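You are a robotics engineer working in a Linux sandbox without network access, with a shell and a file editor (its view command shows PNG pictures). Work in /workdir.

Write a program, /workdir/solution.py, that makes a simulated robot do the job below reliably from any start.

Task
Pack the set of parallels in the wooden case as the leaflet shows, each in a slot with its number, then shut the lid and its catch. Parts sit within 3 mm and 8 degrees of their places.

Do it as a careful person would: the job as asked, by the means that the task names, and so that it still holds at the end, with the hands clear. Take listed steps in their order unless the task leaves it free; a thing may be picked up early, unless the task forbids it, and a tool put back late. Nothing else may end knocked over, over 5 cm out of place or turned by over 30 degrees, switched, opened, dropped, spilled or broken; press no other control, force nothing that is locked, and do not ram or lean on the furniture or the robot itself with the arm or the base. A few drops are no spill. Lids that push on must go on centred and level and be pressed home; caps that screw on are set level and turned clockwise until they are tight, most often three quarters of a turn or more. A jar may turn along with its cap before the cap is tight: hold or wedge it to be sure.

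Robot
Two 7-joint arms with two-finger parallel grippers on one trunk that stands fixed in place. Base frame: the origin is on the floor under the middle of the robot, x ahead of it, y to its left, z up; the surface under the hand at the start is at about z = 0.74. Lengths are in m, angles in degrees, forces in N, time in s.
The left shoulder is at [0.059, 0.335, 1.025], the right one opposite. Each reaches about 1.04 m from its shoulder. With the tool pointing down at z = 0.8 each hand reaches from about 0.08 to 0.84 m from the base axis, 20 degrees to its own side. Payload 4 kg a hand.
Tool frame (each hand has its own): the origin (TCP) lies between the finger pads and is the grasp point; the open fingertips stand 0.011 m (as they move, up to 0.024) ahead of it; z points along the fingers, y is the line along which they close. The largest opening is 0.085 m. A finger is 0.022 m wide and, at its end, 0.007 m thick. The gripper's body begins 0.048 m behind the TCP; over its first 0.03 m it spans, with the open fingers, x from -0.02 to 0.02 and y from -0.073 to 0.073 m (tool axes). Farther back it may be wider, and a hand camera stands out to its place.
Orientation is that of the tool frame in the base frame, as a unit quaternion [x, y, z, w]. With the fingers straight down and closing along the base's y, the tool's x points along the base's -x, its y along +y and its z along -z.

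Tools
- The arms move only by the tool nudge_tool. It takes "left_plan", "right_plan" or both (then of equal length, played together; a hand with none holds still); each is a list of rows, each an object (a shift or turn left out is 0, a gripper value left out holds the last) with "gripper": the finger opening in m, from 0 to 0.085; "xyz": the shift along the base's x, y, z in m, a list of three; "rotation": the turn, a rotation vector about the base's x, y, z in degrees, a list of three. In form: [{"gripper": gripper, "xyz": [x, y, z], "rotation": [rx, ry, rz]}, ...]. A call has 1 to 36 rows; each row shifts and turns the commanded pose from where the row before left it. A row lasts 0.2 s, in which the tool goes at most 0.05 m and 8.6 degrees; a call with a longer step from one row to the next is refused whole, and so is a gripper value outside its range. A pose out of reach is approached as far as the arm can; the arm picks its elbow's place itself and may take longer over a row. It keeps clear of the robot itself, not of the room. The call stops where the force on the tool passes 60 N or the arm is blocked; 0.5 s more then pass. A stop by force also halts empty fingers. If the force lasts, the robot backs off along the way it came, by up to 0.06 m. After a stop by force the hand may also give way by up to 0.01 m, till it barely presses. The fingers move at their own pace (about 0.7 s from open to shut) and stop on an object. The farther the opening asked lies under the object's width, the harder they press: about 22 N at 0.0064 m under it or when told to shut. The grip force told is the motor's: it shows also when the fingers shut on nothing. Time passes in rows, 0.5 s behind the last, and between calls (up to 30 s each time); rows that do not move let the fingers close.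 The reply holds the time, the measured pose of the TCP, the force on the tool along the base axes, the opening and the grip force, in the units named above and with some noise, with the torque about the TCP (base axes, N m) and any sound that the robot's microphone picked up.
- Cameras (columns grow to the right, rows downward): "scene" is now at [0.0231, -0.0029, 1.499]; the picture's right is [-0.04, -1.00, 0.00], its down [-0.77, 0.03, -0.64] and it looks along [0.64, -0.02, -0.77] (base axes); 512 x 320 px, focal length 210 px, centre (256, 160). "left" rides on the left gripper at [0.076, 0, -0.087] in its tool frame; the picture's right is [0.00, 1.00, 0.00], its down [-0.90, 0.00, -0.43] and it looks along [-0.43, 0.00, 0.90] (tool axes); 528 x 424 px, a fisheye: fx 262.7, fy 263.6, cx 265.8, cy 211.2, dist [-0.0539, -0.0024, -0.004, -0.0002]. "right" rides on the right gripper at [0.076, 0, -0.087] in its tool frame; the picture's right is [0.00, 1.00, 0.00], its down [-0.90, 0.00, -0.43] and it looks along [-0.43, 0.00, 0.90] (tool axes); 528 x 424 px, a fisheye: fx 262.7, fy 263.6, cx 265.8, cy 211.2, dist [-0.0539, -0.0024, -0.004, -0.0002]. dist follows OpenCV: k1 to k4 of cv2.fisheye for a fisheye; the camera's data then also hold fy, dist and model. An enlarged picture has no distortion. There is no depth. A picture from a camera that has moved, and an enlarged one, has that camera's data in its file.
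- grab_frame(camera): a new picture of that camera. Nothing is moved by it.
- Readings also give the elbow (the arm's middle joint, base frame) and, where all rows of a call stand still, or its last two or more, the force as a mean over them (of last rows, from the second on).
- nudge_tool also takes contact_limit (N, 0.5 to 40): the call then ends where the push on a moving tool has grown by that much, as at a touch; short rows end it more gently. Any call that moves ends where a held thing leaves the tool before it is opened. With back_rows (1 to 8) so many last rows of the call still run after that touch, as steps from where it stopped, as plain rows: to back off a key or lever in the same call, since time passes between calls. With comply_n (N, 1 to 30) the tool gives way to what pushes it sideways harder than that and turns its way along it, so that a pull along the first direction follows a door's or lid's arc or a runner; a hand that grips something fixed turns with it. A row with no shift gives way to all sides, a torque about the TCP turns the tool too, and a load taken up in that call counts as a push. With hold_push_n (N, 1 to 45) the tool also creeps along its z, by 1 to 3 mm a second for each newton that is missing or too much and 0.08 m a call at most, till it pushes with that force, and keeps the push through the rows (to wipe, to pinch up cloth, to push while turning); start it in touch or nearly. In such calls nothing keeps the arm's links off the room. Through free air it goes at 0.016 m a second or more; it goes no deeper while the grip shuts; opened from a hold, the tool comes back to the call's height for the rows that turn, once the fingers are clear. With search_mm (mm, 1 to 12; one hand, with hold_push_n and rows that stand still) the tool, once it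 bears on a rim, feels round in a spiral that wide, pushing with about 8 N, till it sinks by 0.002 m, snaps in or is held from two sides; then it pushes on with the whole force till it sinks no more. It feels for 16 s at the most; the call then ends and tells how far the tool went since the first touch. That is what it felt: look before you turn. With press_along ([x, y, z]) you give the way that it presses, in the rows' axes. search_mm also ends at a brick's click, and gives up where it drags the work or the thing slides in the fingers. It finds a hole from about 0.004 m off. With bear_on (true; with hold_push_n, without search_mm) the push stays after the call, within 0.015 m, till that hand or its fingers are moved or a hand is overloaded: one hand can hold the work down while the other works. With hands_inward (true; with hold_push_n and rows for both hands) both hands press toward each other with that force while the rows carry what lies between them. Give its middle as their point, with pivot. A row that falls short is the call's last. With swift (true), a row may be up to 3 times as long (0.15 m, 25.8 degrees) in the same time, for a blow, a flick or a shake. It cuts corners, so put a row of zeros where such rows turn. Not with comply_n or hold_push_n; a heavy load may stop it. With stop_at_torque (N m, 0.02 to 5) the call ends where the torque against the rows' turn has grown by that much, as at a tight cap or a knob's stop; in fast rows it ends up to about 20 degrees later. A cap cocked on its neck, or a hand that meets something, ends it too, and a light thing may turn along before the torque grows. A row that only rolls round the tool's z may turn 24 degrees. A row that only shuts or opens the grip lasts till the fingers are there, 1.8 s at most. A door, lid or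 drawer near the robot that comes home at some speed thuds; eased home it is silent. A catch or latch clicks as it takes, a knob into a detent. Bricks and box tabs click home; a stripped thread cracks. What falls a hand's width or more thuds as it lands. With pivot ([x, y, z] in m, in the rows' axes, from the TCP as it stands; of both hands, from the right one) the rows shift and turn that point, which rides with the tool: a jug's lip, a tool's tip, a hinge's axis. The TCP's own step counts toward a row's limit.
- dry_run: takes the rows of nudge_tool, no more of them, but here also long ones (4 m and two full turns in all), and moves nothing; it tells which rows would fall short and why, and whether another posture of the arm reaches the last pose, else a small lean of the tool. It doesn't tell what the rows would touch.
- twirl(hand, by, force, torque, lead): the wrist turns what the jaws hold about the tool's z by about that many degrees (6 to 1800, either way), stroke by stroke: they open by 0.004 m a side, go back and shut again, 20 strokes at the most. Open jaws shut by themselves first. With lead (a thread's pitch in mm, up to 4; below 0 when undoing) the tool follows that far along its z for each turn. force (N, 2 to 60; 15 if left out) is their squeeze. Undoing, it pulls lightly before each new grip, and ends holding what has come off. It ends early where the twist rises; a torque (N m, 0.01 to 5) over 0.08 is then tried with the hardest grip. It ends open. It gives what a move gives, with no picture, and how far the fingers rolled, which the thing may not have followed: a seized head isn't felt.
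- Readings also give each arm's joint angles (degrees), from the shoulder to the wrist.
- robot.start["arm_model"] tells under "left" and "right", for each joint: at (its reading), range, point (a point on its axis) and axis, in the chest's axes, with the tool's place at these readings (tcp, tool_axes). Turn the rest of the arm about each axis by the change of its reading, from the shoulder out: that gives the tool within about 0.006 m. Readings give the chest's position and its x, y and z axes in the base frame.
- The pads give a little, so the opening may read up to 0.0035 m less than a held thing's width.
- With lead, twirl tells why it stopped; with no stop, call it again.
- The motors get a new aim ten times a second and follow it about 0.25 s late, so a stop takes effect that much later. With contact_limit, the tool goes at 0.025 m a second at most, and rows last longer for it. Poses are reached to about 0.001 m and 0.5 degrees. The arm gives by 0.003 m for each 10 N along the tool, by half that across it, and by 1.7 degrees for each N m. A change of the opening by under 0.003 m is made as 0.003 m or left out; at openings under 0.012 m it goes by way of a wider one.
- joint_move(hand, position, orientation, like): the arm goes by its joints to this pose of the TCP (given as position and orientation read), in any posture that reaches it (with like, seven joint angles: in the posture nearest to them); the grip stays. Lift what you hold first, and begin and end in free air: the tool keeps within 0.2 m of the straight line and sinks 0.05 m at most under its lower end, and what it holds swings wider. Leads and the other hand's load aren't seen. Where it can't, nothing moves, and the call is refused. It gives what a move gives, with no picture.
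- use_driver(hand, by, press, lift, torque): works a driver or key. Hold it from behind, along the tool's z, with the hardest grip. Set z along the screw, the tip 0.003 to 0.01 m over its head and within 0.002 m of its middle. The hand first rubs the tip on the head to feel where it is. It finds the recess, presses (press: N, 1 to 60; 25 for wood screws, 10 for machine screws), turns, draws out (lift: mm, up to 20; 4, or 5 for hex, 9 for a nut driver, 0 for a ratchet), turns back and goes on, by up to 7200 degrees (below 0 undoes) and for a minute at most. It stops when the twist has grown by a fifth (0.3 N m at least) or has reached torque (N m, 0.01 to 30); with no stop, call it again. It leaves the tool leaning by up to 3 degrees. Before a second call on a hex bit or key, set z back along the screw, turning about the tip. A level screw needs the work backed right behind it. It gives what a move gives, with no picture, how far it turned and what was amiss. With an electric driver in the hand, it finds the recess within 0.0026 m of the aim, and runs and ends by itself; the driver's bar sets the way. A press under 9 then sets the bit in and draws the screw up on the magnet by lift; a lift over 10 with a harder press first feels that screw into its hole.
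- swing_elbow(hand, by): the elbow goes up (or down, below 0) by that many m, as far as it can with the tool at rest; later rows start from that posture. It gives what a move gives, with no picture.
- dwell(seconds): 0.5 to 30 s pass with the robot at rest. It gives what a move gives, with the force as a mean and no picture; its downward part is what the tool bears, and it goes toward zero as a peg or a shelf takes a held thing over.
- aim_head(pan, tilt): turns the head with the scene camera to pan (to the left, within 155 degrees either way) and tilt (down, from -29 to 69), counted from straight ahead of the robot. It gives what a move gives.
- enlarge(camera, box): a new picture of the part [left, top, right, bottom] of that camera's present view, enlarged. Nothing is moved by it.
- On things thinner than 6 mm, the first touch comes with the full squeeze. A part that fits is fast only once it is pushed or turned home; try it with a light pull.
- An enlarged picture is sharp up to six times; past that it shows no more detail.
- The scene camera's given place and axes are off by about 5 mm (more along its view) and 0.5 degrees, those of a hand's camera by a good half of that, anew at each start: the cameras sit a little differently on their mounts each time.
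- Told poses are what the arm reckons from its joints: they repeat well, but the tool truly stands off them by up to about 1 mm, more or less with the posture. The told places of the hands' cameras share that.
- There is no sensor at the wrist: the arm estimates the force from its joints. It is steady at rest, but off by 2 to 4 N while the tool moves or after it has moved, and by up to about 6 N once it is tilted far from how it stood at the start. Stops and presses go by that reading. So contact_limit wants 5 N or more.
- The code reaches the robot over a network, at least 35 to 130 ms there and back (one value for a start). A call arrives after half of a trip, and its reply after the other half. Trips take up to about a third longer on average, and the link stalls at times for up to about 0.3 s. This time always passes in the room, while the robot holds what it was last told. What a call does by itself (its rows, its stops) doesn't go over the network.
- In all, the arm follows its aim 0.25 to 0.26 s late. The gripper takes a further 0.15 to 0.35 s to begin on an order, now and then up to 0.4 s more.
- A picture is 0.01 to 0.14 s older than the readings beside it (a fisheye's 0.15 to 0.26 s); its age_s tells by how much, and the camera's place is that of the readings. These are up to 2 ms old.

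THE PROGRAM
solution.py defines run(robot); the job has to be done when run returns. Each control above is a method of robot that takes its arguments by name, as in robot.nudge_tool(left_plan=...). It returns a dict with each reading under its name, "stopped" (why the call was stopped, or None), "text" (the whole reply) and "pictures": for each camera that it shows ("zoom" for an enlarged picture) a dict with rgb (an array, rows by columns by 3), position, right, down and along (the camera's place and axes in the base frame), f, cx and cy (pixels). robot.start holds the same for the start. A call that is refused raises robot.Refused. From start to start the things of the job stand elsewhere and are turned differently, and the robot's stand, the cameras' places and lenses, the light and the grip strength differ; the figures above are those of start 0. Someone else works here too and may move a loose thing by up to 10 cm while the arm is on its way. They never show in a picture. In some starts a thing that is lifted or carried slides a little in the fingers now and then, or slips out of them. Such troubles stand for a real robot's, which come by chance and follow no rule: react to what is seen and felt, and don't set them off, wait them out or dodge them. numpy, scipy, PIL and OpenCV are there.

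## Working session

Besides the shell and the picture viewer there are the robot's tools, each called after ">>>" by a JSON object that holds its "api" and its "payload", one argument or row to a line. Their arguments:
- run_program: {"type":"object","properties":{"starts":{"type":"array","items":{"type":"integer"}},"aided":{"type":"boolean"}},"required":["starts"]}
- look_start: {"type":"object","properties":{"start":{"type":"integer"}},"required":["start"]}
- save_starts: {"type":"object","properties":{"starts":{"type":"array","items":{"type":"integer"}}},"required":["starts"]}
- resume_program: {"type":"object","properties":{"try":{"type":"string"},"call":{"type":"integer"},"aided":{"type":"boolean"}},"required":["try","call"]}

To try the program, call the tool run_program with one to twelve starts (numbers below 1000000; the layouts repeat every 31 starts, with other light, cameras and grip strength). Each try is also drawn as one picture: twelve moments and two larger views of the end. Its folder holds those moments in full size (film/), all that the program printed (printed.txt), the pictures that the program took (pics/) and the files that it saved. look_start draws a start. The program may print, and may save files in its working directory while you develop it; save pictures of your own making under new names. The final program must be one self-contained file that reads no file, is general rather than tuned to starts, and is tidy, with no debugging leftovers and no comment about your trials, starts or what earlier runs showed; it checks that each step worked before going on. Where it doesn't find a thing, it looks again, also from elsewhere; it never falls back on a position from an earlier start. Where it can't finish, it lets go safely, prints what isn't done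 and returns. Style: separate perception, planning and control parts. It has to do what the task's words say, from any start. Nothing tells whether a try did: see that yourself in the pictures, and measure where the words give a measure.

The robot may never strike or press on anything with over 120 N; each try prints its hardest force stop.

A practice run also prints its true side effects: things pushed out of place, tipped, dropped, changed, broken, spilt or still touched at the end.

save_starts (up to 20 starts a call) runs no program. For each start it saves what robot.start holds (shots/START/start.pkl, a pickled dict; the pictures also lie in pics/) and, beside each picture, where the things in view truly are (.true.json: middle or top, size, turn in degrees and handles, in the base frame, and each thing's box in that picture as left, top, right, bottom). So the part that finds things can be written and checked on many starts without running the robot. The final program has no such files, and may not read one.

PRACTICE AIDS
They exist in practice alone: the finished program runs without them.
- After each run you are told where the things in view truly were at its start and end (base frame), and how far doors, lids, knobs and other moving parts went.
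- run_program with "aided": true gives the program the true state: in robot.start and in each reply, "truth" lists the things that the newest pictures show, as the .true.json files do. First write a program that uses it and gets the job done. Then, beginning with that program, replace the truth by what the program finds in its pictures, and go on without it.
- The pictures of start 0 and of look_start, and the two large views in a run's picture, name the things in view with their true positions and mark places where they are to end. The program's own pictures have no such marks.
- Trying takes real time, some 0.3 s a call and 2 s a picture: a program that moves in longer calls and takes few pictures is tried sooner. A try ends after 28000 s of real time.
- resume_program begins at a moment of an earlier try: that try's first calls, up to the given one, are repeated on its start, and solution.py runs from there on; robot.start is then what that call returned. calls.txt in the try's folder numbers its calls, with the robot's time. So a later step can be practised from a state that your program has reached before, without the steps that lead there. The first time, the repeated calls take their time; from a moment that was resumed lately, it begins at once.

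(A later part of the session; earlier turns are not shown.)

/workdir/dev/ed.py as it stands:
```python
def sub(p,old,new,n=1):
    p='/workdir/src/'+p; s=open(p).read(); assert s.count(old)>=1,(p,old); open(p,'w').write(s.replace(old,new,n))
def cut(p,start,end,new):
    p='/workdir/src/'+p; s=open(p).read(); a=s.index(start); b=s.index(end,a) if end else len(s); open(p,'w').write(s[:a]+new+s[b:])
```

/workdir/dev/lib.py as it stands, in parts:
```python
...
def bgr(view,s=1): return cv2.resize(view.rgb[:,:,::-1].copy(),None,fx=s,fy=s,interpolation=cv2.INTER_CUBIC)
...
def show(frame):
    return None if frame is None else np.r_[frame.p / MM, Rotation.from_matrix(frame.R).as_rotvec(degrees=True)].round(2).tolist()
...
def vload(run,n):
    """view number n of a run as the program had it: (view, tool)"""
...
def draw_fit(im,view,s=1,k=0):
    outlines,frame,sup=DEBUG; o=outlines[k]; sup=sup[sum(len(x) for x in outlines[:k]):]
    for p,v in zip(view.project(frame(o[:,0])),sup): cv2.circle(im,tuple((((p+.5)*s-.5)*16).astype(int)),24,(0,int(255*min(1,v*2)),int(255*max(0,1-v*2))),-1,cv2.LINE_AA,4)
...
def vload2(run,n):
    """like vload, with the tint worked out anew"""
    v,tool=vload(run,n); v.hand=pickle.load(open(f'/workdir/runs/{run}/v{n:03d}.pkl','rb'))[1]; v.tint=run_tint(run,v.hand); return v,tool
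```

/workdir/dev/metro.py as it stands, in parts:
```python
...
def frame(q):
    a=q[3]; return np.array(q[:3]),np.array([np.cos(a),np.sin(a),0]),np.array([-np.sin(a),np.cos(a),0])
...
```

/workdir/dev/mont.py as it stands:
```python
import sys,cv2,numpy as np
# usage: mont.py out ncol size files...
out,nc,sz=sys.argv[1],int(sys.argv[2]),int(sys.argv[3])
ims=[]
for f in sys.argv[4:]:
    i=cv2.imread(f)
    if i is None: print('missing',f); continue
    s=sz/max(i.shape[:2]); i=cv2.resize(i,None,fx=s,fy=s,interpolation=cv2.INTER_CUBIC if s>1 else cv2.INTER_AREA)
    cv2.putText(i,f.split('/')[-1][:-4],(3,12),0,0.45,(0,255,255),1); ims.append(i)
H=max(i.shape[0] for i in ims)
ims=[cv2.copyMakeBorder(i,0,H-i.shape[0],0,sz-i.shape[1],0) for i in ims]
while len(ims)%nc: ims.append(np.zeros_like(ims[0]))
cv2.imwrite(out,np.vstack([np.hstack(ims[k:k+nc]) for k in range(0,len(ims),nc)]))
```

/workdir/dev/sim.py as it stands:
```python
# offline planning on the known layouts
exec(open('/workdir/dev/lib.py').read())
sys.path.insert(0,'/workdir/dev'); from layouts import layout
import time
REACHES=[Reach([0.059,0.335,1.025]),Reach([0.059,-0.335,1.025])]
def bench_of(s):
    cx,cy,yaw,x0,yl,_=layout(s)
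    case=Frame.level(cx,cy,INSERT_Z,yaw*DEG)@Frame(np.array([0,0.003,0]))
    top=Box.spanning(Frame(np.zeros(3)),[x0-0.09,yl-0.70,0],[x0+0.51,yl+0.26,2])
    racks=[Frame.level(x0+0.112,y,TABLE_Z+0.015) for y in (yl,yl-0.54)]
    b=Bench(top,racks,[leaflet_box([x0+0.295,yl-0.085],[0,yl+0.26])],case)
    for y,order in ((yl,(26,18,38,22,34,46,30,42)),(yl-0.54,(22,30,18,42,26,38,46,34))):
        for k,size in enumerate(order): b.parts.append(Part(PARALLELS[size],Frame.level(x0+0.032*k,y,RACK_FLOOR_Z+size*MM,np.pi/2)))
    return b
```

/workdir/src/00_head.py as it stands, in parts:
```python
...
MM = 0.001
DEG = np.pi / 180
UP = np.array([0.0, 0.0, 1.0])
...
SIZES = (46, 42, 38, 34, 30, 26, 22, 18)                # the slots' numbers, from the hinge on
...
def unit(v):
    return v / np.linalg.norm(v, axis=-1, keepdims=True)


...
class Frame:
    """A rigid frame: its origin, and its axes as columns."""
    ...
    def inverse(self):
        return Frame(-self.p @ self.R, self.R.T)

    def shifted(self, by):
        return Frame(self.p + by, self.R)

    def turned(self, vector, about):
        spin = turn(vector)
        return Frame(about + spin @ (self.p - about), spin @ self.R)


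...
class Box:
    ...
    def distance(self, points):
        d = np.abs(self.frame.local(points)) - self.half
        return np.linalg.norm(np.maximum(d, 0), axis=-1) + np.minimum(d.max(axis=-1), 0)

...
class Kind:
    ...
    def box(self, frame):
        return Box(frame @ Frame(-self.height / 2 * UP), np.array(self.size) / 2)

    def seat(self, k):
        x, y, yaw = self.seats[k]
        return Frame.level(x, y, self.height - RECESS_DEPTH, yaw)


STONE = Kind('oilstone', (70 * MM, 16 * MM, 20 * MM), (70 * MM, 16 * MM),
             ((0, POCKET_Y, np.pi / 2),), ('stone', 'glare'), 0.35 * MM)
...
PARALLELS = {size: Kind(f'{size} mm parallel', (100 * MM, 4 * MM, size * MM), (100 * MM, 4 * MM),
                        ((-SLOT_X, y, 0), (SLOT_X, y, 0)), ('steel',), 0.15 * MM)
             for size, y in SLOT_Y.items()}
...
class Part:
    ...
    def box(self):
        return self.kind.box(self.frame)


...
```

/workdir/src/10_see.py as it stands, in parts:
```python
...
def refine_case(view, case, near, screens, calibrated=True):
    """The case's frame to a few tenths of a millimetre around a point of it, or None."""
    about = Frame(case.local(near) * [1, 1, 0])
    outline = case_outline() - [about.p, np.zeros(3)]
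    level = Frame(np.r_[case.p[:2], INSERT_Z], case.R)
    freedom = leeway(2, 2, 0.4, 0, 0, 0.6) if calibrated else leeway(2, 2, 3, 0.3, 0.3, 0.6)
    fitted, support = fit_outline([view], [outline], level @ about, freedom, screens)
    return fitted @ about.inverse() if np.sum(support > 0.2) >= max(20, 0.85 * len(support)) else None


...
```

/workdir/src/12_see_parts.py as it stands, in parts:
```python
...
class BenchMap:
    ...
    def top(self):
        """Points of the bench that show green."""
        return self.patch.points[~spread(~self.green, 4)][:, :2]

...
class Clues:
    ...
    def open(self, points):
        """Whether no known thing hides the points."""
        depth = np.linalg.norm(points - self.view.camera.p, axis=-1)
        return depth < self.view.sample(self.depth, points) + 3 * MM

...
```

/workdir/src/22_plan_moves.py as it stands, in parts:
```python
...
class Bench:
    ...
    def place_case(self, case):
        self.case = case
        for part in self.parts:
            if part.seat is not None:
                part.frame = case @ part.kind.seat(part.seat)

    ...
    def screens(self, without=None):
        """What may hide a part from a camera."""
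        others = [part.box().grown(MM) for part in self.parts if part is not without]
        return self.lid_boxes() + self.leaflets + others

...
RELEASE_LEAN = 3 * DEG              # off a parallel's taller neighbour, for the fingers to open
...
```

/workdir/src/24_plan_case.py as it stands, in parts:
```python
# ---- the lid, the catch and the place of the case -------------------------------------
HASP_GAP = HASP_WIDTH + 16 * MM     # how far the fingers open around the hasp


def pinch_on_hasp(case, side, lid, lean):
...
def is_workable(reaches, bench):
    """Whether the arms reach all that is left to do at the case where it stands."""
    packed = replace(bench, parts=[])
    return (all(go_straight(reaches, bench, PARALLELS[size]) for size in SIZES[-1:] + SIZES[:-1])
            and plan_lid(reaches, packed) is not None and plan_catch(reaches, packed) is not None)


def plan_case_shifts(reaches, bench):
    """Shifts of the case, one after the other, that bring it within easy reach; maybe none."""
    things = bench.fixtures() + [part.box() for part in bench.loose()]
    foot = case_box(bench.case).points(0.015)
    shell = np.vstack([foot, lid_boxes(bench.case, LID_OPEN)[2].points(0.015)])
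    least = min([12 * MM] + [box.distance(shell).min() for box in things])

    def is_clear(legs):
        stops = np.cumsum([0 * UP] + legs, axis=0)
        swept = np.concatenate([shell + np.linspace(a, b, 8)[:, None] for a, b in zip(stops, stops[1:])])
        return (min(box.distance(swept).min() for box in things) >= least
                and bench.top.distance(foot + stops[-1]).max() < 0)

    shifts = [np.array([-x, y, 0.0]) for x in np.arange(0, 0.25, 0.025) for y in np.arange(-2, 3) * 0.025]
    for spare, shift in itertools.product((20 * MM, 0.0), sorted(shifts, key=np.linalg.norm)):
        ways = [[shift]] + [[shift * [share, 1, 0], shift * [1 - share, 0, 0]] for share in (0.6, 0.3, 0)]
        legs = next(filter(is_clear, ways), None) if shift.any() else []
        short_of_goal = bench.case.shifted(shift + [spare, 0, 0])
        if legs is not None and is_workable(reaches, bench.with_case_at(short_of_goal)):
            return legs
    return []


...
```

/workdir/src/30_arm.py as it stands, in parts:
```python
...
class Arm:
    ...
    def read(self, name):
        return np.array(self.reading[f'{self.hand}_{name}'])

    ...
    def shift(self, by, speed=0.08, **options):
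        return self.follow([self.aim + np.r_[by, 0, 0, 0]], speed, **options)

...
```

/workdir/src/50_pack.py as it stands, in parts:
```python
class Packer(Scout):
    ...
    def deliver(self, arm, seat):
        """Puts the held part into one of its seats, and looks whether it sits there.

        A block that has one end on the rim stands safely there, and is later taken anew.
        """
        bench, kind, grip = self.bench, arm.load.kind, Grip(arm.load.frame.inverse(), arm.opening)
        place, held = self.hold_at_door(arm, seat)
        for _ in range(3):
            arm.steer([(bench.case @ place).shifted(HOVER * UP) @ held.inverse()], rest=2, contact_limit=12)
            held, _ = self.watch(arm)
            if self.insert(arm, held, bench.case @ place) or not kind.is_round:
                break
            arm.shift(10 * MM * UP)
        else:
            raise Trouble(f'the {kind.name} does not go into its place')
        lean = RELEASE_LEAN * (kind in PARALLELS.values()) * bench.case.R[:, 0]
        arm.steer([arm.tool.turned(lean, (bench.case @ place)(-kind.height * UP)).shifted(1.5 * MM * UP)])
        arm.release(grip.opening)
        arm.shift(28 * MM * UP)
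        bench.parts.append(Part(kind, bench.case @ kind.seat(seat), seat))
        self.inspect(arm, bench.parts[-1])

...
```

View /workdir/runs/031_start62/film.png

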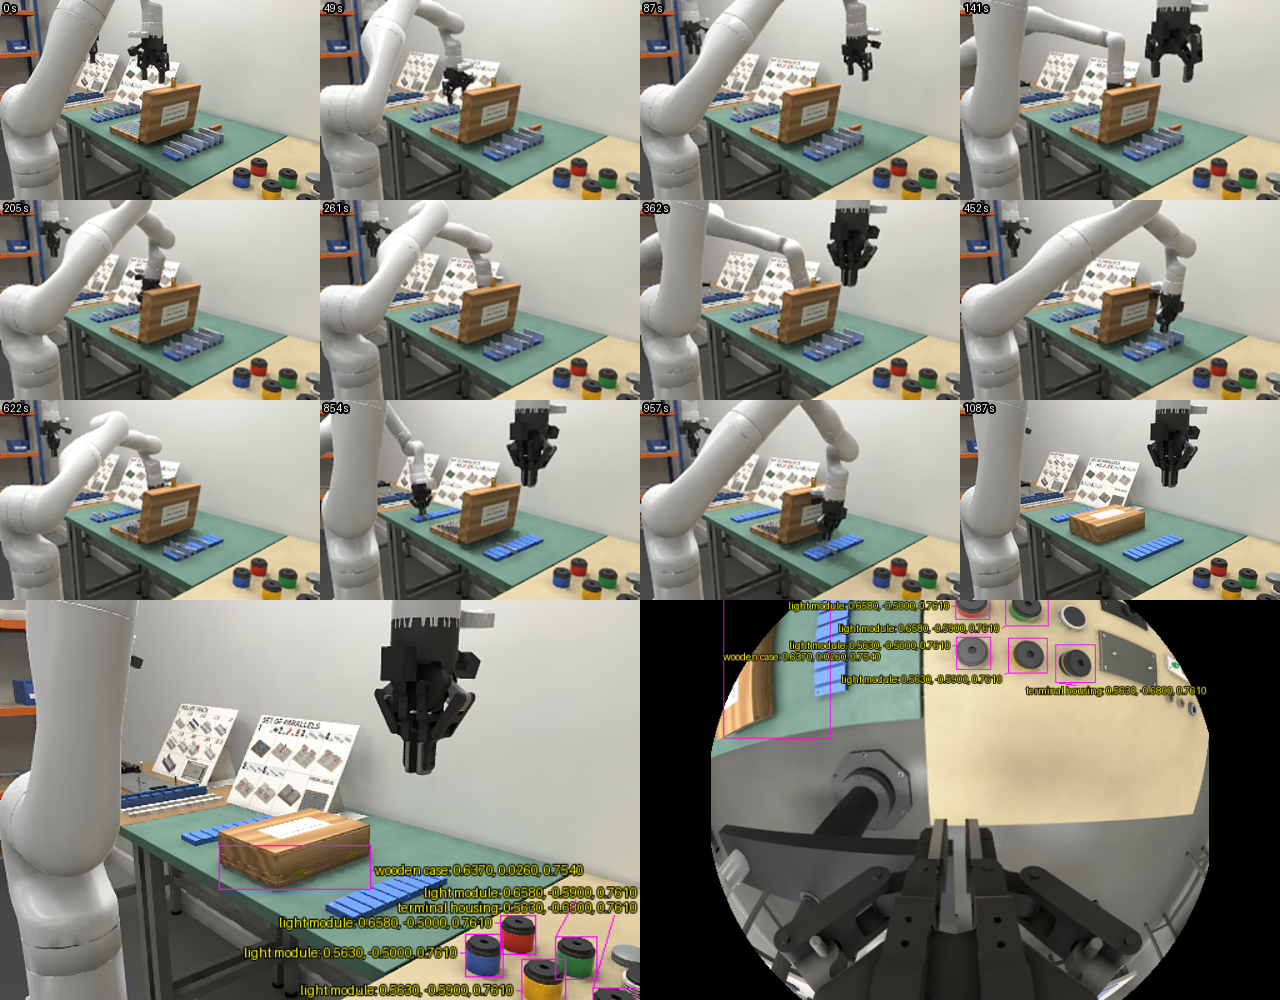

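```bash
cd /workdir; grep "seated\|TROUBLE\|TAKE 4" runs/031_start106/log.txt | head -24 | cut -c1-170; echo; grep "seated\|TROUBLE\|TAKE 4" runs/031_start62/log.txt | head -16| cut -c1-170; echo; grep -A14 "v058 TAKE" runs/031_start118/log.txt | cut -c1-200; grep -B3 -A3 "CASE AGAIN" runs/031_start128/log.txt| cut -c1-200; cat dev/vv.py
```

```text
 180.8 v025   seated [0.53 0.42]
 188.2 v026 TROUBLE the oilstone is not where it was
 260.1 v038   seated [0.51 0.37 0.47 0.5 ]
 269.5 v039 TAKE 46 mm parallel right [0.7, 0.8, -0.1, -0.0, -0.0, -0.0] 0.64 cost 0.89 grip [-4.2, 0.0, 3.6]
 306.8 v042   seated [0.31 0.27 0.28 0.19 0.27 0.54]
 310.4 v043   seated [0.3  0.2  0.31 0.08 0.22 0.54]
 310.4 v043 TROUBLE the 46 mm parallel does not sit right in its place
 313.9 v044 TAKE 46 mm parallel right [-0.0, 0.3, -0.1, 0.0, 0.0, -0.2] 0.67 cost 1.09 grip [-4.2, 0.0, 3.6]
 342.5 v047   seated [0.66 0.27 0.35 0.25 0.47 0.18]
 352.4 v048 TAKE 46 mm parallel left [0.3, 0.1, -0.1, 0.0, -0.0, 0.0] 0.72 cost 1.01 grip [-8.2, 0.0, 2.5]
 380.8 v051   seated [0.33 0.32 0.29 0.24 0.29 0.6 ]
 384.4 v052   seated [0.41 0.35 0.28 0.25 0.31 0.55]
 384.4 v052 TROUBLE the 46 mm parallel does not sit right in its place
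 397.0 v053 TAKE 46 mm parallel right [-0.1, 0.7, 0.0, -0.0, 0.0, -0.2] 0.65 cost 1.18 grip [-8.2, 0.0, 2.5]
 422.5 v056   seated [0.65 0.33 0.38 0.23 0.36 0.19]
 431.0 v057 TAKE 42 mm parallel right [0.1, 0.7, -0.0, 0.0, 0.0, 0.0] 0.64 cost 1.26 grip [-4.2, 0.0, 3.6]
 467.6 v060   seated [0.31 0.19 0.32 0.1  0.29 0.55]
 470.1 v061   seated [0.25 0.23 0.26 0.11 0.16 0.56]
 470.1 v061 TROUBLE the 42 mm parallel does not sit right in its place
 481.4 v062 TAKE 42 mm parallel left [0.5, -0.3, -0.1, -0.0, -0.0, 0.1] 0.71 cost 1.74 grip [-4.2, 0.0, 3.6]
 507.9 v065   seated [0.63 0.28 0.49 0.12 0.48 0.11]
 514.0 v066 TAKE 42 mm parallel left [0.6, 0.4, 0.1, -0.0, 0.0, 0.2] 0.72 cost 1.41 grip [-8.2, 0.0, 2.5]
 543.3 v069   seated [0.64 0.27 0.5  0.22 0.49 0.23]
 574.0 v073   seated [0.66 0.44 0.41 0.33 0.46 0.13]

 149.4 v021   seated [0.55 0.5 ]
 172.0 v021 TROUBLE the oilstone had to be pushed
 222.2 v029   seated [0.52 0.39 0.47 0.41]
 231.2 v030 TAKE 46 mm parallel right [0.6, -0.9, -0.1, 0.0, -0.0, 0.0] 0.77 cost 0.78 grip [-4.2, 0.0, 3.6]
 264.3 v033   seated [0.31 0.28 0.25 0.22 0.26 0.5 ]
 268.2 v034   seated [0.37 0.38 0.34 0.23 0.39 0.51]
 268.2 v034 TROUBLE the 46 mm parallel does not sit right in its place
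 271.8 v035 TAKE 46 mm parallel right [-0.4, -0.1, -0.0, -0.0, 0.0, -0.2] 0.6 cost 0.87 grip [-4.2, 0.0, 3.6]
 298.1 v038   seated [0.3  0.28 0.25 0.21 0.28 0.48]
 300.5 v039   seated [0.35 0.35 0.33 0.06 0.35 0.5 ]
 300.5 v039 TROUBLE the 46 mm parallel does not sit right in its place
 303.2 v040 TAKE 46 mm parallel right [0.1, -0.1, 0.1, -0.0, -0.0, -0.1] 0.62 cost 0.84 grip [-4.2, 0.0, 3.6]
 328.7 v043   seated [0.62 0.39 0.5  0.32 0.48 0.23]
 338.4 v044 TAKE 46 mm parallel left [0.8, -0.4, -0.1, -0.0, -0.0, -0.0] 0.71 cost 1.01 grip [-8.2, 0.0, 2.5]
 368.8 v047   seated [0.55 0.31 0.29 0.17 0.29 0.5 ]
 374.5 v048 TAKE 42 mm parallel left [1.2, -0.0, -0.1, -0.0, -0.0, -0.1] 0.63 cost 1.37 grip [-4.2, 0.0, 3.6]

 476.3 v058 TAKE 34 mm parallel right [0.1, 4.5, -0.0, -0.0, -0.0, 2.1] 0.26 cost 1.21 grip [0.0, 0.0, 3.9]
 476.3 v058 TROUBLE the 34 mm parallel is not where it was
 490.8 v062   guess 34 mm parallel 0.46 0.37 [ 0.707 -0.245  0.764] [-0.   -0.2   0.98] 0.98 True
 490.8 v062   guess 34 mm parallel 0.37 0.38 [ 0.707 -0.245  0.764] [-0.   -0.21  0.98] 0.97 True
 490.8 v062   guess 34 mm parallel 0.36 0.38 [ 0.707 -0.245  0.764] [-0.    0.21  0.98] 0.97 True
 490.8 v062   guess 34 mm parallel 0.26 0.12 [ 0.707 -0.244  0.77 ] [0. 0. 1.] 0.35 True
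 490.8 v062   guess 34 mm parallel 0.23 0.36 [ 0.707 -0.245  0.763] [0.01 0.21 0.98] 0.98 True
 490.8 v062   guess 34 mm parallel 0.23 0.36 [ 0.707 -0.245  0.763] [-0.    0.24  0.97] 0.99 True
 490.8 v062 FOUND 34 mm parallel near [ 0.7098 -0.2456] 4 moved []
 502.1 v063 TAKE 34 mm parallel right [-0.1, -0.0, -0.2, 0.0, 0.0, -0.2] 0.55 cost 1.33 grip [0.0, 0.0, 11.9]
 505.7 v063   pinch 0.0039 [ 2.4 -0.1  0.6]
 513.8 v064   case [-0.9, -0.3, 0.0, 0.0, 0.0, 0.1]
 513.8 v064   held [(0.41, [0.0, -0.0, -0.8, 0.0, -0.0, 0.0]), (0.38, [-0.1, -0.0, -1.2, 0.0, -0.0, 0.0]), (0.27, [-0.2, 0.0, -1.5, 0.0, 0.2, 0.0])]
 516.8 v065   case [-0.0, 0.1, -0.1, 0.0, 0.0, 0.1]
 516.8 v065   held [(0.64, [-0.1, -0.0, -0.7, -0.0, -0.0, 0.0]), (0.6, [-0.2, 0.0, -1.1, -0.0, -0.0, 0.0]), (0.49, [-0.1, 0.0, -1.1, -0.0, -0.1, 0.0])]
 617.6 v075   stage True [-0.4, -0.3, -0.4, 0.1, 0.1, -0.3] [-0.4  2.1 -0.9]
 619.3 v075   seat [1.1, 0.1, -0.4, 0.1, 0.1, -0.1] [-4.9  3.6 10.4]
 625.4 v076   case None
 630.5 v077 CASE AGAIN [0.7, 0.3, 0.1, 0.0, 0.0, 0.1]
 633.7 v078   case [-0.7, -0.3, 0.0, 0.0, 0.0, -0.0]
 633.7 v078   seated [0.68 0.49 0.57 0.65]
 642.0 v079 TAKE 26 mm parallel right [-0.0, 0.2, -0.2, -0.0, -0.0, 0.0] 0.61 cost 1.45 grip [0.0, 0.0, 11.9]
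# vv.py ncol size run:n run:n ... : montage of numbered views of several runs into pics/a.png
import sys,glob,subprocess
def P(run): return [f for f in sorted(glob.glob(f'/workdir/runs/{run}/pics/*.png'),key=lambda f:int(f.split('/')[-1].split('_')[0])) if not f.split('/')[-1].startswith('000')]
F=[]
for a in sys.argv[3:]:
    r,ns=a.split(':'); r=r.replace('_','_start')
    F+=[P(r)[int(n)-1 if int(n)>0 else int(n)] for n in ns.split(',')]
subprocess.run(['python3','/workdir/dev/mont.py','/workdir/pics/a.png',sys.argv[1],sys.argv[2]]+F)
```

```bash
cd /workdir; export OMP_NUM_THREADS=1; grep -h "DRAG\| leg " runs/031_start118/log.txt runs/031_start91/log.txt runs/031_start128/log.txt; grep -c "does not sit" runs/0{26,27,31}_*/log.txt | grep -v ":0"; cat > /tmp/t.py <<'E'
exec(open('/workdir/dev/sim.py').read())
v,tool=vload2('031_start128',76); b=v.bench
part=b.parts[-1]; print(part.kind.name)
c=refine_case(v,b.case,part.box().frame.p,b.screens()); print(c, len(DEBUG[2]), [np.mean(DEBUG[2]>t) for t in (0.3,0.2,0.1)], show(b.case.inverse()@DEBUG[1]))
im=bgr(v,1.2); draw_fit(im,v,1.2)
v2,_=vload2('031_start118',28); im2=bgr(v2,1.5)[:im.shape[0]]
cv2.imwrite('/workdir/pics/a.png',np.hstack([im,im2]))
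E
python3 /tmp/t.py
```

```text
 191.3 v025 DRAG [array([-0.06 ,  0.025,  0.   ]), array([-0.14,  0.  ,  0.  ])] 1.6094661780636121
 217.1 v026   leg [10.8 -4.3  0.8] 0.0163
 223.6 v026   leg [12.6 -0.7  2. ] 0.0163
 180.9 v025 DRAG [array([-0.   ,  0.025,  0.   ]), array([-0.1,  0. ,  0. ])] 1.003775280839497
 202.8 v026   leg [ -1.4 -10.9   1.5] 0.0698
 207.7 v026   leg [8.8 0.9 0.2] 0.0706
 244.2 v030 DRAG [array([-0.125, -0.025,  0.   ])] 1.3965657247714105
 271.1 v031   leg [ 9.9  1.7 -0.2] 0.016
runs/027_start78/log.txt:1
runs/027_start85/log.txt:1
runs/031_start106/log.txt:3
runs/031_start62/log.txt:2
26 mm parallel
None 75 [np.float64(0.7866666666666666), np.float64(0.84), np.float64(0.9333333333333333)] [73.54, -32.62, 0.03, 0.0, 0.0, -0.0]
```

View /workdir/pics/a.png

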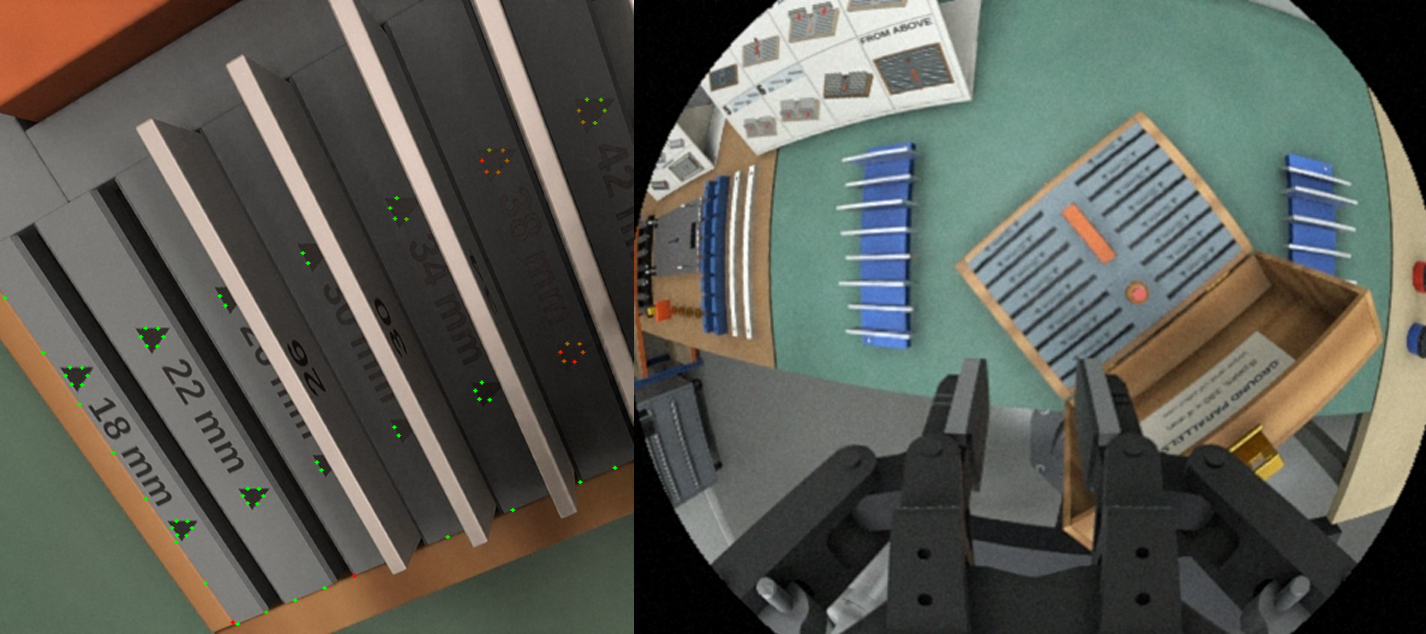

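```bash
cd /workdir; export OMP_NUM_THREADS=1; cat > /tmp/e.py <<'E'
exec(open('/workdir/dev/ed.py').read())
sub('10_see.py','max(20, 0.85 * len(support))','max(20, 0.78 * len(support))')
cut('24_plan_case.py',"    def is_clear(legs):","    shifts = [np.array([-x, y",'''    def is_clear(legs):
        swept = []
        for leg, stop in zip(legs, np.cumsum(legs, axis=0)):
            twist = np.clip(3 * unit(leg) @ bench.case.R[:, 0], -1, 1) * DRAG_TWIST
            twisted = Frame(0 * UP).turned(twist * UP, bench.case(STONE.seat(0).p))(shell)
            swept.append(twisted + np.linspace(stop - leg, stop, 8)[1:, None])
        return (min(box.distance(np.vstack(swept)).min() for box in things) >= least
                and bench.top.distance(foot + sum(legs)).max() < 0)

''')
sub('24_plan_case.py',"least = min([12 * MM] +","least = min([8 * MM] +")
sub('24_plan_case.py',"        legs = next(filter(is_clear, ways), None) if shift.any() else []\n","        ways = [[leg for leg in legs if leg.any()] for legs in ways]\n        legs = next(filter(is_clear, ways), None) if shift.any() else []\n")
sub('24_plan_case.py',"# how far the fingers open around the hasp\n","# how far the fingers open around the hasp\nDRAG_TWIST = 4.5 * DEG              # how far a dragged case turns, as its lid's side lags behind\n")
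sub('50_pack.py',"        lean = RELEASE_LEAN * (kind in PARALLELS.values()) * bench.case.R[:, 0]\n","        lean = RELEASE_LEAN * (kind in map(PARALLELS.get, SIZES[1:])) * bench.case.R[:, 0]\n")
E
python3 /tmp/e.py; cat > /tmp/t.py <<'E'
exec(open('/workdir/dev/sim.py').read())
for s in range(int(sys.argv[1]),31,2):
    b=bench_of(s); t=time.time(); legs=plan_case_shifts(REACHES,b)
    if legs: b.place_case(b.case.shifted(sum(legs)))
    ok=is_workable(REACHES,b)
    if legs or not ok: print(s,[(l[:2]/MM).round().tolist() for l in legs],ok,round(time.time()-t),flush=True)
for run,n in [('031_start118',25),('031_start91',25),('026_start87',25),('031_start128',30)][int(sys.argv[1])::2]:
    b=vload(run,n)[0].bench; print(99,run,[(l[:2]/MM).round().tolist() for l in plan_case_shifts(REACHES,b)])
E
(python3 /tmp/t.py 0 > /tmp/o1 2>&1 & python3 /tmp/t.py 1 > /tmp/o2 2>&1; wait); cat /tmp/o1 /tmp/o2 | sort -n
```

```text
1 [[-75.0, 0.0]] True 12
2 [[-50.0, 0.0]] True 4
3 [[-25.0, 0.0]] True 4
4 [[-125.0, -50.0]] True 20
8 [[-25.0, 0.0]] True 4
10 [[-25.0, 0.0]] True 4
14 [[-0.0, 25.0]] True 2
15 [[-0.0, -25.0]] True 4
17 [[-0.0, 25.0]] True 4
19 [[-150.0, 0.0]] True 5
22 [[-100.0, 0.0]] True 16
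25 [[-0.0, 25.0], [-200.0, 0.0]] True 18
29 [] False 10
30 [[-50.0, 0.0]] True 7
99 026_start87 [[-60.0, 25.0], [-140.0, 0.0]]
99 031_start118 [[-60.0, 25.0], [-140.0, 0.0]]
99 031_start128 [[-125.0, -25.0]]
99 031_start91 []
```

```bash
cd /workdir && ls && wc -l src/* && cat src/24_plan_case.py
```

```text
__pycache__
dev
final
old_src_016
old_src_019b
old_src_020
old_src_026
old_src_027b
pics
runs
shots
solution.py
src
start0
   258 src/00_head.py
   325 src/10_see.py
   421 src/12_see_parts.py
   292 src/20_plan.py
   527 src/22_plan_moves.py
   112 src/24_plan_case.py
   176 src/30_arm.py
   198 src/40_survey.py
   238 src/50_pack.py
   127 src/60_close.py
  2674 total
# ---- the lid, the catch and the place of the case -------------------------------------
HASP_GAP = HASP_WIDTH + 16 * MM     # how far the fingers open around the hasp
DRAG_TWIST = 4.5 * DEG              # how far a dragged case turns, as its lid's side lags behind


def pinch_on_hasp(case, side, lid, lean):
    """The tool with its pads on the hasp's edges, and its wrist leaning toward the hinge."""
    axes = case.R @ turn([-lean, 0.0, 0.0]) @ turn(side * np.pi / 2 * UP) @ FINGERS_DOWN
    point = hasp_frame(case, lid, min(HASP_OPEN + (LID_OPEN - lid) / 2, HASP_STOP))([0.0, -28 * MM, 0.0])
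    return Frame(point - (tip_reach(HASP_WIDTH) - 9 * MM) * axes[:, 2], axes)


def path_cost(reach, tools, opening, boxes_along):
    """A cost for a path of tool frames; infinite where it is out of reach or not clear."""
    poses = np.array([reach.pose(tool) for tool in tools])
    slack, balls = reach.slack(poses).min(), hand_balls(opening)
    if slack < 0:
        return np.inf
    room = min(reach.clearance(pose, balls, boxes)[0] for pose, boxes in zip(poses, boxes_along))
    return np.exp(-slack / 0.4) + np.exp(-room / (4 * MM)) if room > 0 else np.inf


def plan_lid(reaches, bench):
    """An arm and the tool frames by which it lowers the lid by its hasp; or None.

    The lid turns farther than a hand can turn with it, so the hasp pivots between the pads.
    """
    fixed, plans = bench.boxes(lid=False), []
    angles = np.r_[np.linspace(LID_OPEN, 8 * DEG, 25), np.linspace(7, -1, 26) * DEG]
    for reach, side, first, last in itertools.product(
            reaches, (-1, 1), np.arange(-50, 71, 10) * DEG, np.arange(-50, 21, 10) * DEG):
        if last <= first:
            states = np.c_[angles, last + (first - last) * angles / LID_OPEN]
            some = states[[0, 5, 10, 15, 20, 25, 47]]
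            cost = path_cost(reach, [pinch_on_hasp(bench.case, side, *state) for state in some], HASP_GAP,
                             (fixed + lid_boxes(bench.case, angle)[:-1] for angle, _ in some))
            plans.append((cost + 0.2 * (first ** 2 + last ** 2) + 0.1 * (last - first), reach, side, states))
    cost, reach, side, states = min(plans, key=lambda plan: plan[0])
    tools = [pinch_on_hasp(bench.case, side, *state) for state in states]
    log(plan=('lid', round(cost, 2), reach.shoulder[1], [round(np.arctan2(-t.R[:, 2] @ bench.case.R[:, 1], -t.R[2, 2]) / DEG) for t in tools[::50]]))
    return None if np.isinf(cost) else (reach, tools)


def finger_on_hasp(case, axes, hasp):
    """The shut fingers with an edge of their tips on the outside of the hasp."""
    edge = hasp_frame(case, 0.0, hasp)([0.0, -24 * MM, 2 * MM])
    inward = axes[:, 0] * np.sign(axes[:, 0] @ case.R[:, 1])
    return Frame(edge - FINGER_WIDTH / 2 * inward - tip_reach(0.0) * axes[:, 2], axes)


def plan_catch(reaches, bench):
    """An arm and the tool frames by which it folds the hasp down and presses it home; or None."""
    boxes, plans = bench.boxes(lid=False) + lid_boxes(bench.case, 0.0)[:-1], []
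    for reach, side, tilt, lean in itertools.product(
            reaches, (-1, 1), np.arange(-40, 41, 10) * DEG, np.array([3, 8, 20]) * DEG):
        swing = turn([lean, 0.0, 0.0]) @ turn([0.0, tilt, 0.0]) @ turn(side * np.pi / 2 * UP)
        axes = bench.case.R @ swing @ FINGERS_DOWN
        tools = [finger_on_hasp(bench.case, axes, hasp * DEG) for hasp in range(110, -11, -10)]
        cost = path_cost(reach, tools[:-1:11] + tools[6:7], 0.0, itertools.repeat(boxes))
        plans.append((cost + tilt ** 2 + lean, reach, tools))
    cost, reach, tools = min(plans, key=lambda plan: plan[0])
    log(plan=('catch', round(cost, 2), reach.shoulder[1], (bench.case.R.T @ tools[0].R[:, 2]).round(2)))
    return None if np.isinf(cost) else (reach, tools)


def is_workable(reaches, bench):
    """Whether the arms reach all that is left to do at the case where it stands."""
    packed = replace(bench, parts=[])
    return (all(go_straight(reaches, bench, PARALLELS[size]) for size in SIZES[-1:] + SIZES[:-1])
            and plan_lid(reaches, packed) is not None and plan_catch(reaches, packed) is not None)


def plan_case_shifts(reaches, bench):
    """Shifts of the case, one after the other, that bring it within easy reach; maybe none."""
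    things = bench.fixtures() + [part.box() for part in bench.loose()]
    foot = case_box(bench.case).points(0.015)
    shell = np.vstack([foot, lid_boxes(bench.case, LID_OPEN)[2].points(0.015)])
    least = min([8 * MM] + [box.distance(shell).min() for box in things])

    def is_clear(legs):
        swept = []
        for leg, stop in zip(legs, np.cumsum(legs, axis=0)):
            twist = np.clip(3 * unit(leg) @ bench.case.R[:, 0], -1, 1) * DRAG_TWIST
            twisted = Frame(0 * UP).turned(twist * UP, bench.case(STONE.seat(0).p))(shell)
            swept.append(twisted + np.linspace(stop - leg, stop, 8)[1:, None])
        return (min(box.distance(np.vstack(swept)).min() for box in things) >= least
                and bench.top.distance(foot + sum(legs)).max() < 0)

    shifts = [np.array([-x, y, 0.0]) for x in np.arange(0, 0.25, 0.025) for y in np.arange(-2, 3) * 0.025]
    for spare, shift in itertools.product((20 * MM, 0.0), sorted(shifts, key=np.linalg.norm)):
        ways = [[shift]] + [[shift * [share, 1, 0], shift * [1 - share, 0, 0]] for share in (0.6, 0.3, 0)]
        ways = [[leg for leg in legs if leg.any()] for legs in ways]
        legs = next(filter(is_clear, ways), None) if shift.any() else []
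        short_of_goal = bench.case.shifted(shift + [spare, 0, 0])
        if legs is not None and is_workable(reaches, bench.with_case_at(short_of_goal)):
            return legs
    return []


def plan_drag(reaches, bench, shift):
    """The move that shifts the case with the seated oilstone for a handle, or None."""
    stone, grips, moves = bench.packed(STONE)[0], top_grips(STONE) + long_grips(STONE), []
    later = bench.with_case_at(bench.case.shifted(shift))
    for reach in reaches:
        for grip, (cost, start) in zip(grips, takings(reach, bench, stone, grips)):
            goal = start.shifted(shift)
            cost += rate(reach, [goal @ grip.tool], np.outer([0, LIFT], UP), hand_balls(grip.opening),
                         later.boxes(without=later.packed(STONE)[0]))[0]
            moves.append(Move(reach, stone, grip, start, goal, stone.seat, cost + grip.cost))
    return cheapest(moves)
```

```bash
cd /workdir && grep -n "def plan_case_shifts" -A70 runs/031_start62/solution.py; cat /tmp/t.py
```

```text
1895:def plan_case_shifts(reaches, bench):
1896-    """Shifts of the case, one after the other, that bring it within easy reach; maybe none."""
1897-    things = bench.fixtures() + [part.box() for part in bench.loose()]
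1898-    foot = case_box(bench.case).points(0.015)
1899-    shell = np.vstack([foot, lid_boxes(bench.case, LID_OPEN)[2].points(0.015)])
1900-    least = min([12 * MM] + [box.distance(shell).min() for box in things])
1901-
1902-    def is_clear(legs):
1903-        stops = np.cumsum([0 * UP] + legs, axis=0)
1904-        swept = np.concatenate([shell + np.linspace(a, b, 8)[:, None] for a, b in zip(stops, stops[1:])])
1905-        return (min(box.distance(swept).min() for box in things) >= least
1906-                and bench.top.distance(foot + stops[-1]).max() < 0)
1907-
1908-    shifts = [np.array([-x, y, 0.0]) for x in np.arange(0, 0.25, 0.025) for y in np.arange(-2, 3) * 0.025]
1909-    for spare, shift in itertools.product((20 * MM, 0.0), sorted(shifts, key=np.linalg.norm)):
1910-        ways = [[shift]] + [[shift * [share, 1, 0], shift * [1 - share, 0, 0]] for share in (0.6, 0.3, 0)]
1911-        legs = next(filter(is_clear, ways), None) if shift.any() else []
1912-        short_of_goal = bench.case.shifted(shift + [spare, 0, 0])
1913-        if legs is not None and is_workable(reaches, bench.with_case_at(short_of_goal)):
1914-            return legs
1915-    return []
1916-
1917-
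1918-def plan_drag(reaches, bench, shift):
1919-    """The move that shifts the case with the seated oilstone for a handle, or None."""
1920-    stone, grips, moves = bench.packed(STONE)[0], top_grips(STONE) + long_grips(STONE), []
1921-    later = bench.with_case_at(bench.case.shifted(shift))
1922-    for reach in reaches:
1923-        for grip, (cost, start) in zip(grips, takings(reach, bench, stone, grips)):
1924-            goal = start.shifted(shift)
1925-            cost += rate(reach, [goal @ grip.tool], np.outer([0, LIFT], UP), hand_balls(grip.opening),
1926-                         later.boxes(without=later.packed(STONE)[0]))[0]
1927-            moves.append(Move(reach, stone, grip, start, goal, stone.seat, cost + grip.cost))
1928-    return cheapest(moves)
1929-
1930-
1931-# ======================================================================================
1932-# Control
1933-# ======================================================================================
1934-TIME_LIMIT = 2400.0                 # seconds, after which no further mending is begun
1935-
1936-
1937-@contextmanager
1938-def attempt():
1939-    """Lets the work go on after a step that did not work."""
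1940-    try:
1941-        yield
1942-    except Trouble as trouble:
1943-        print(f'Trouble: {trouble}.')
1944-        log('TROUBLE', trouble)
1945-
1946-
1947-class Arm:
1948-    """One arm with its gripper and camera."""
1949-
1950-    def __init__(self, robot, hand):
1951-        self.robot, self.hand, self.reading = robot, hand, robot.start
1952-        model = robot.start['arm_model'][hand]
1953-        chest = Frame(np.array(robot.start['chest position']), np.array(robot.start['chest axes']).T)
1954-        self.reach = Reach(chest(model['point'][1]))
1955-        self.side = np.sign(self.reach.shoulder[1])
1956-        self.roll_sign = np.sign(np.dot(model['axis'][6], model['tool_axes'][2]))
1957-        self.load = None                # the part in the fingers, in the tool's frame
1958-        self.way_out = np.zeros(3)      # the shift that frees it from where it was taken
1959-        self.clicks = 0
1960-        self.opening = float(self.read('grip_width'))
1961-        self.aim = self.measured_pose()
1962-        self.mount, self.tint = Frame(np.zeros(3)), None
1963-        self.first_view = self.view(robot.start['pictures'][hand])
1964-        self.tint = self.first_view.tint = bench_tint(self.first_view)
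1965-
exec(open('/workdir/dev/sim.py').read())
for s in range(int(sys.argv[1]),31,2):
    b=bench_of(s); t=time.time(); legs=plan_case_shifts(REACHES,b)
    if legs: b.place_case(b.case.shifted(sum(legs)))
    ok=is_workable(REACHES,b)
    if legs or not ok: print(s,[(l[:2]/MM).round().tolist() for l in legs],ok,round(time.time()-t),flush=True)
for run,n in [('031_start118',25),('031_start91',25),('026_start87',25),('031_start128',30)][int(sys.argv[1])::2]:
    b=vload(run,n)[0].bench; print(99,run,[(l[:2]/MM).round().tolist() for l in plan_case_shifts(REACHES,b)])
```

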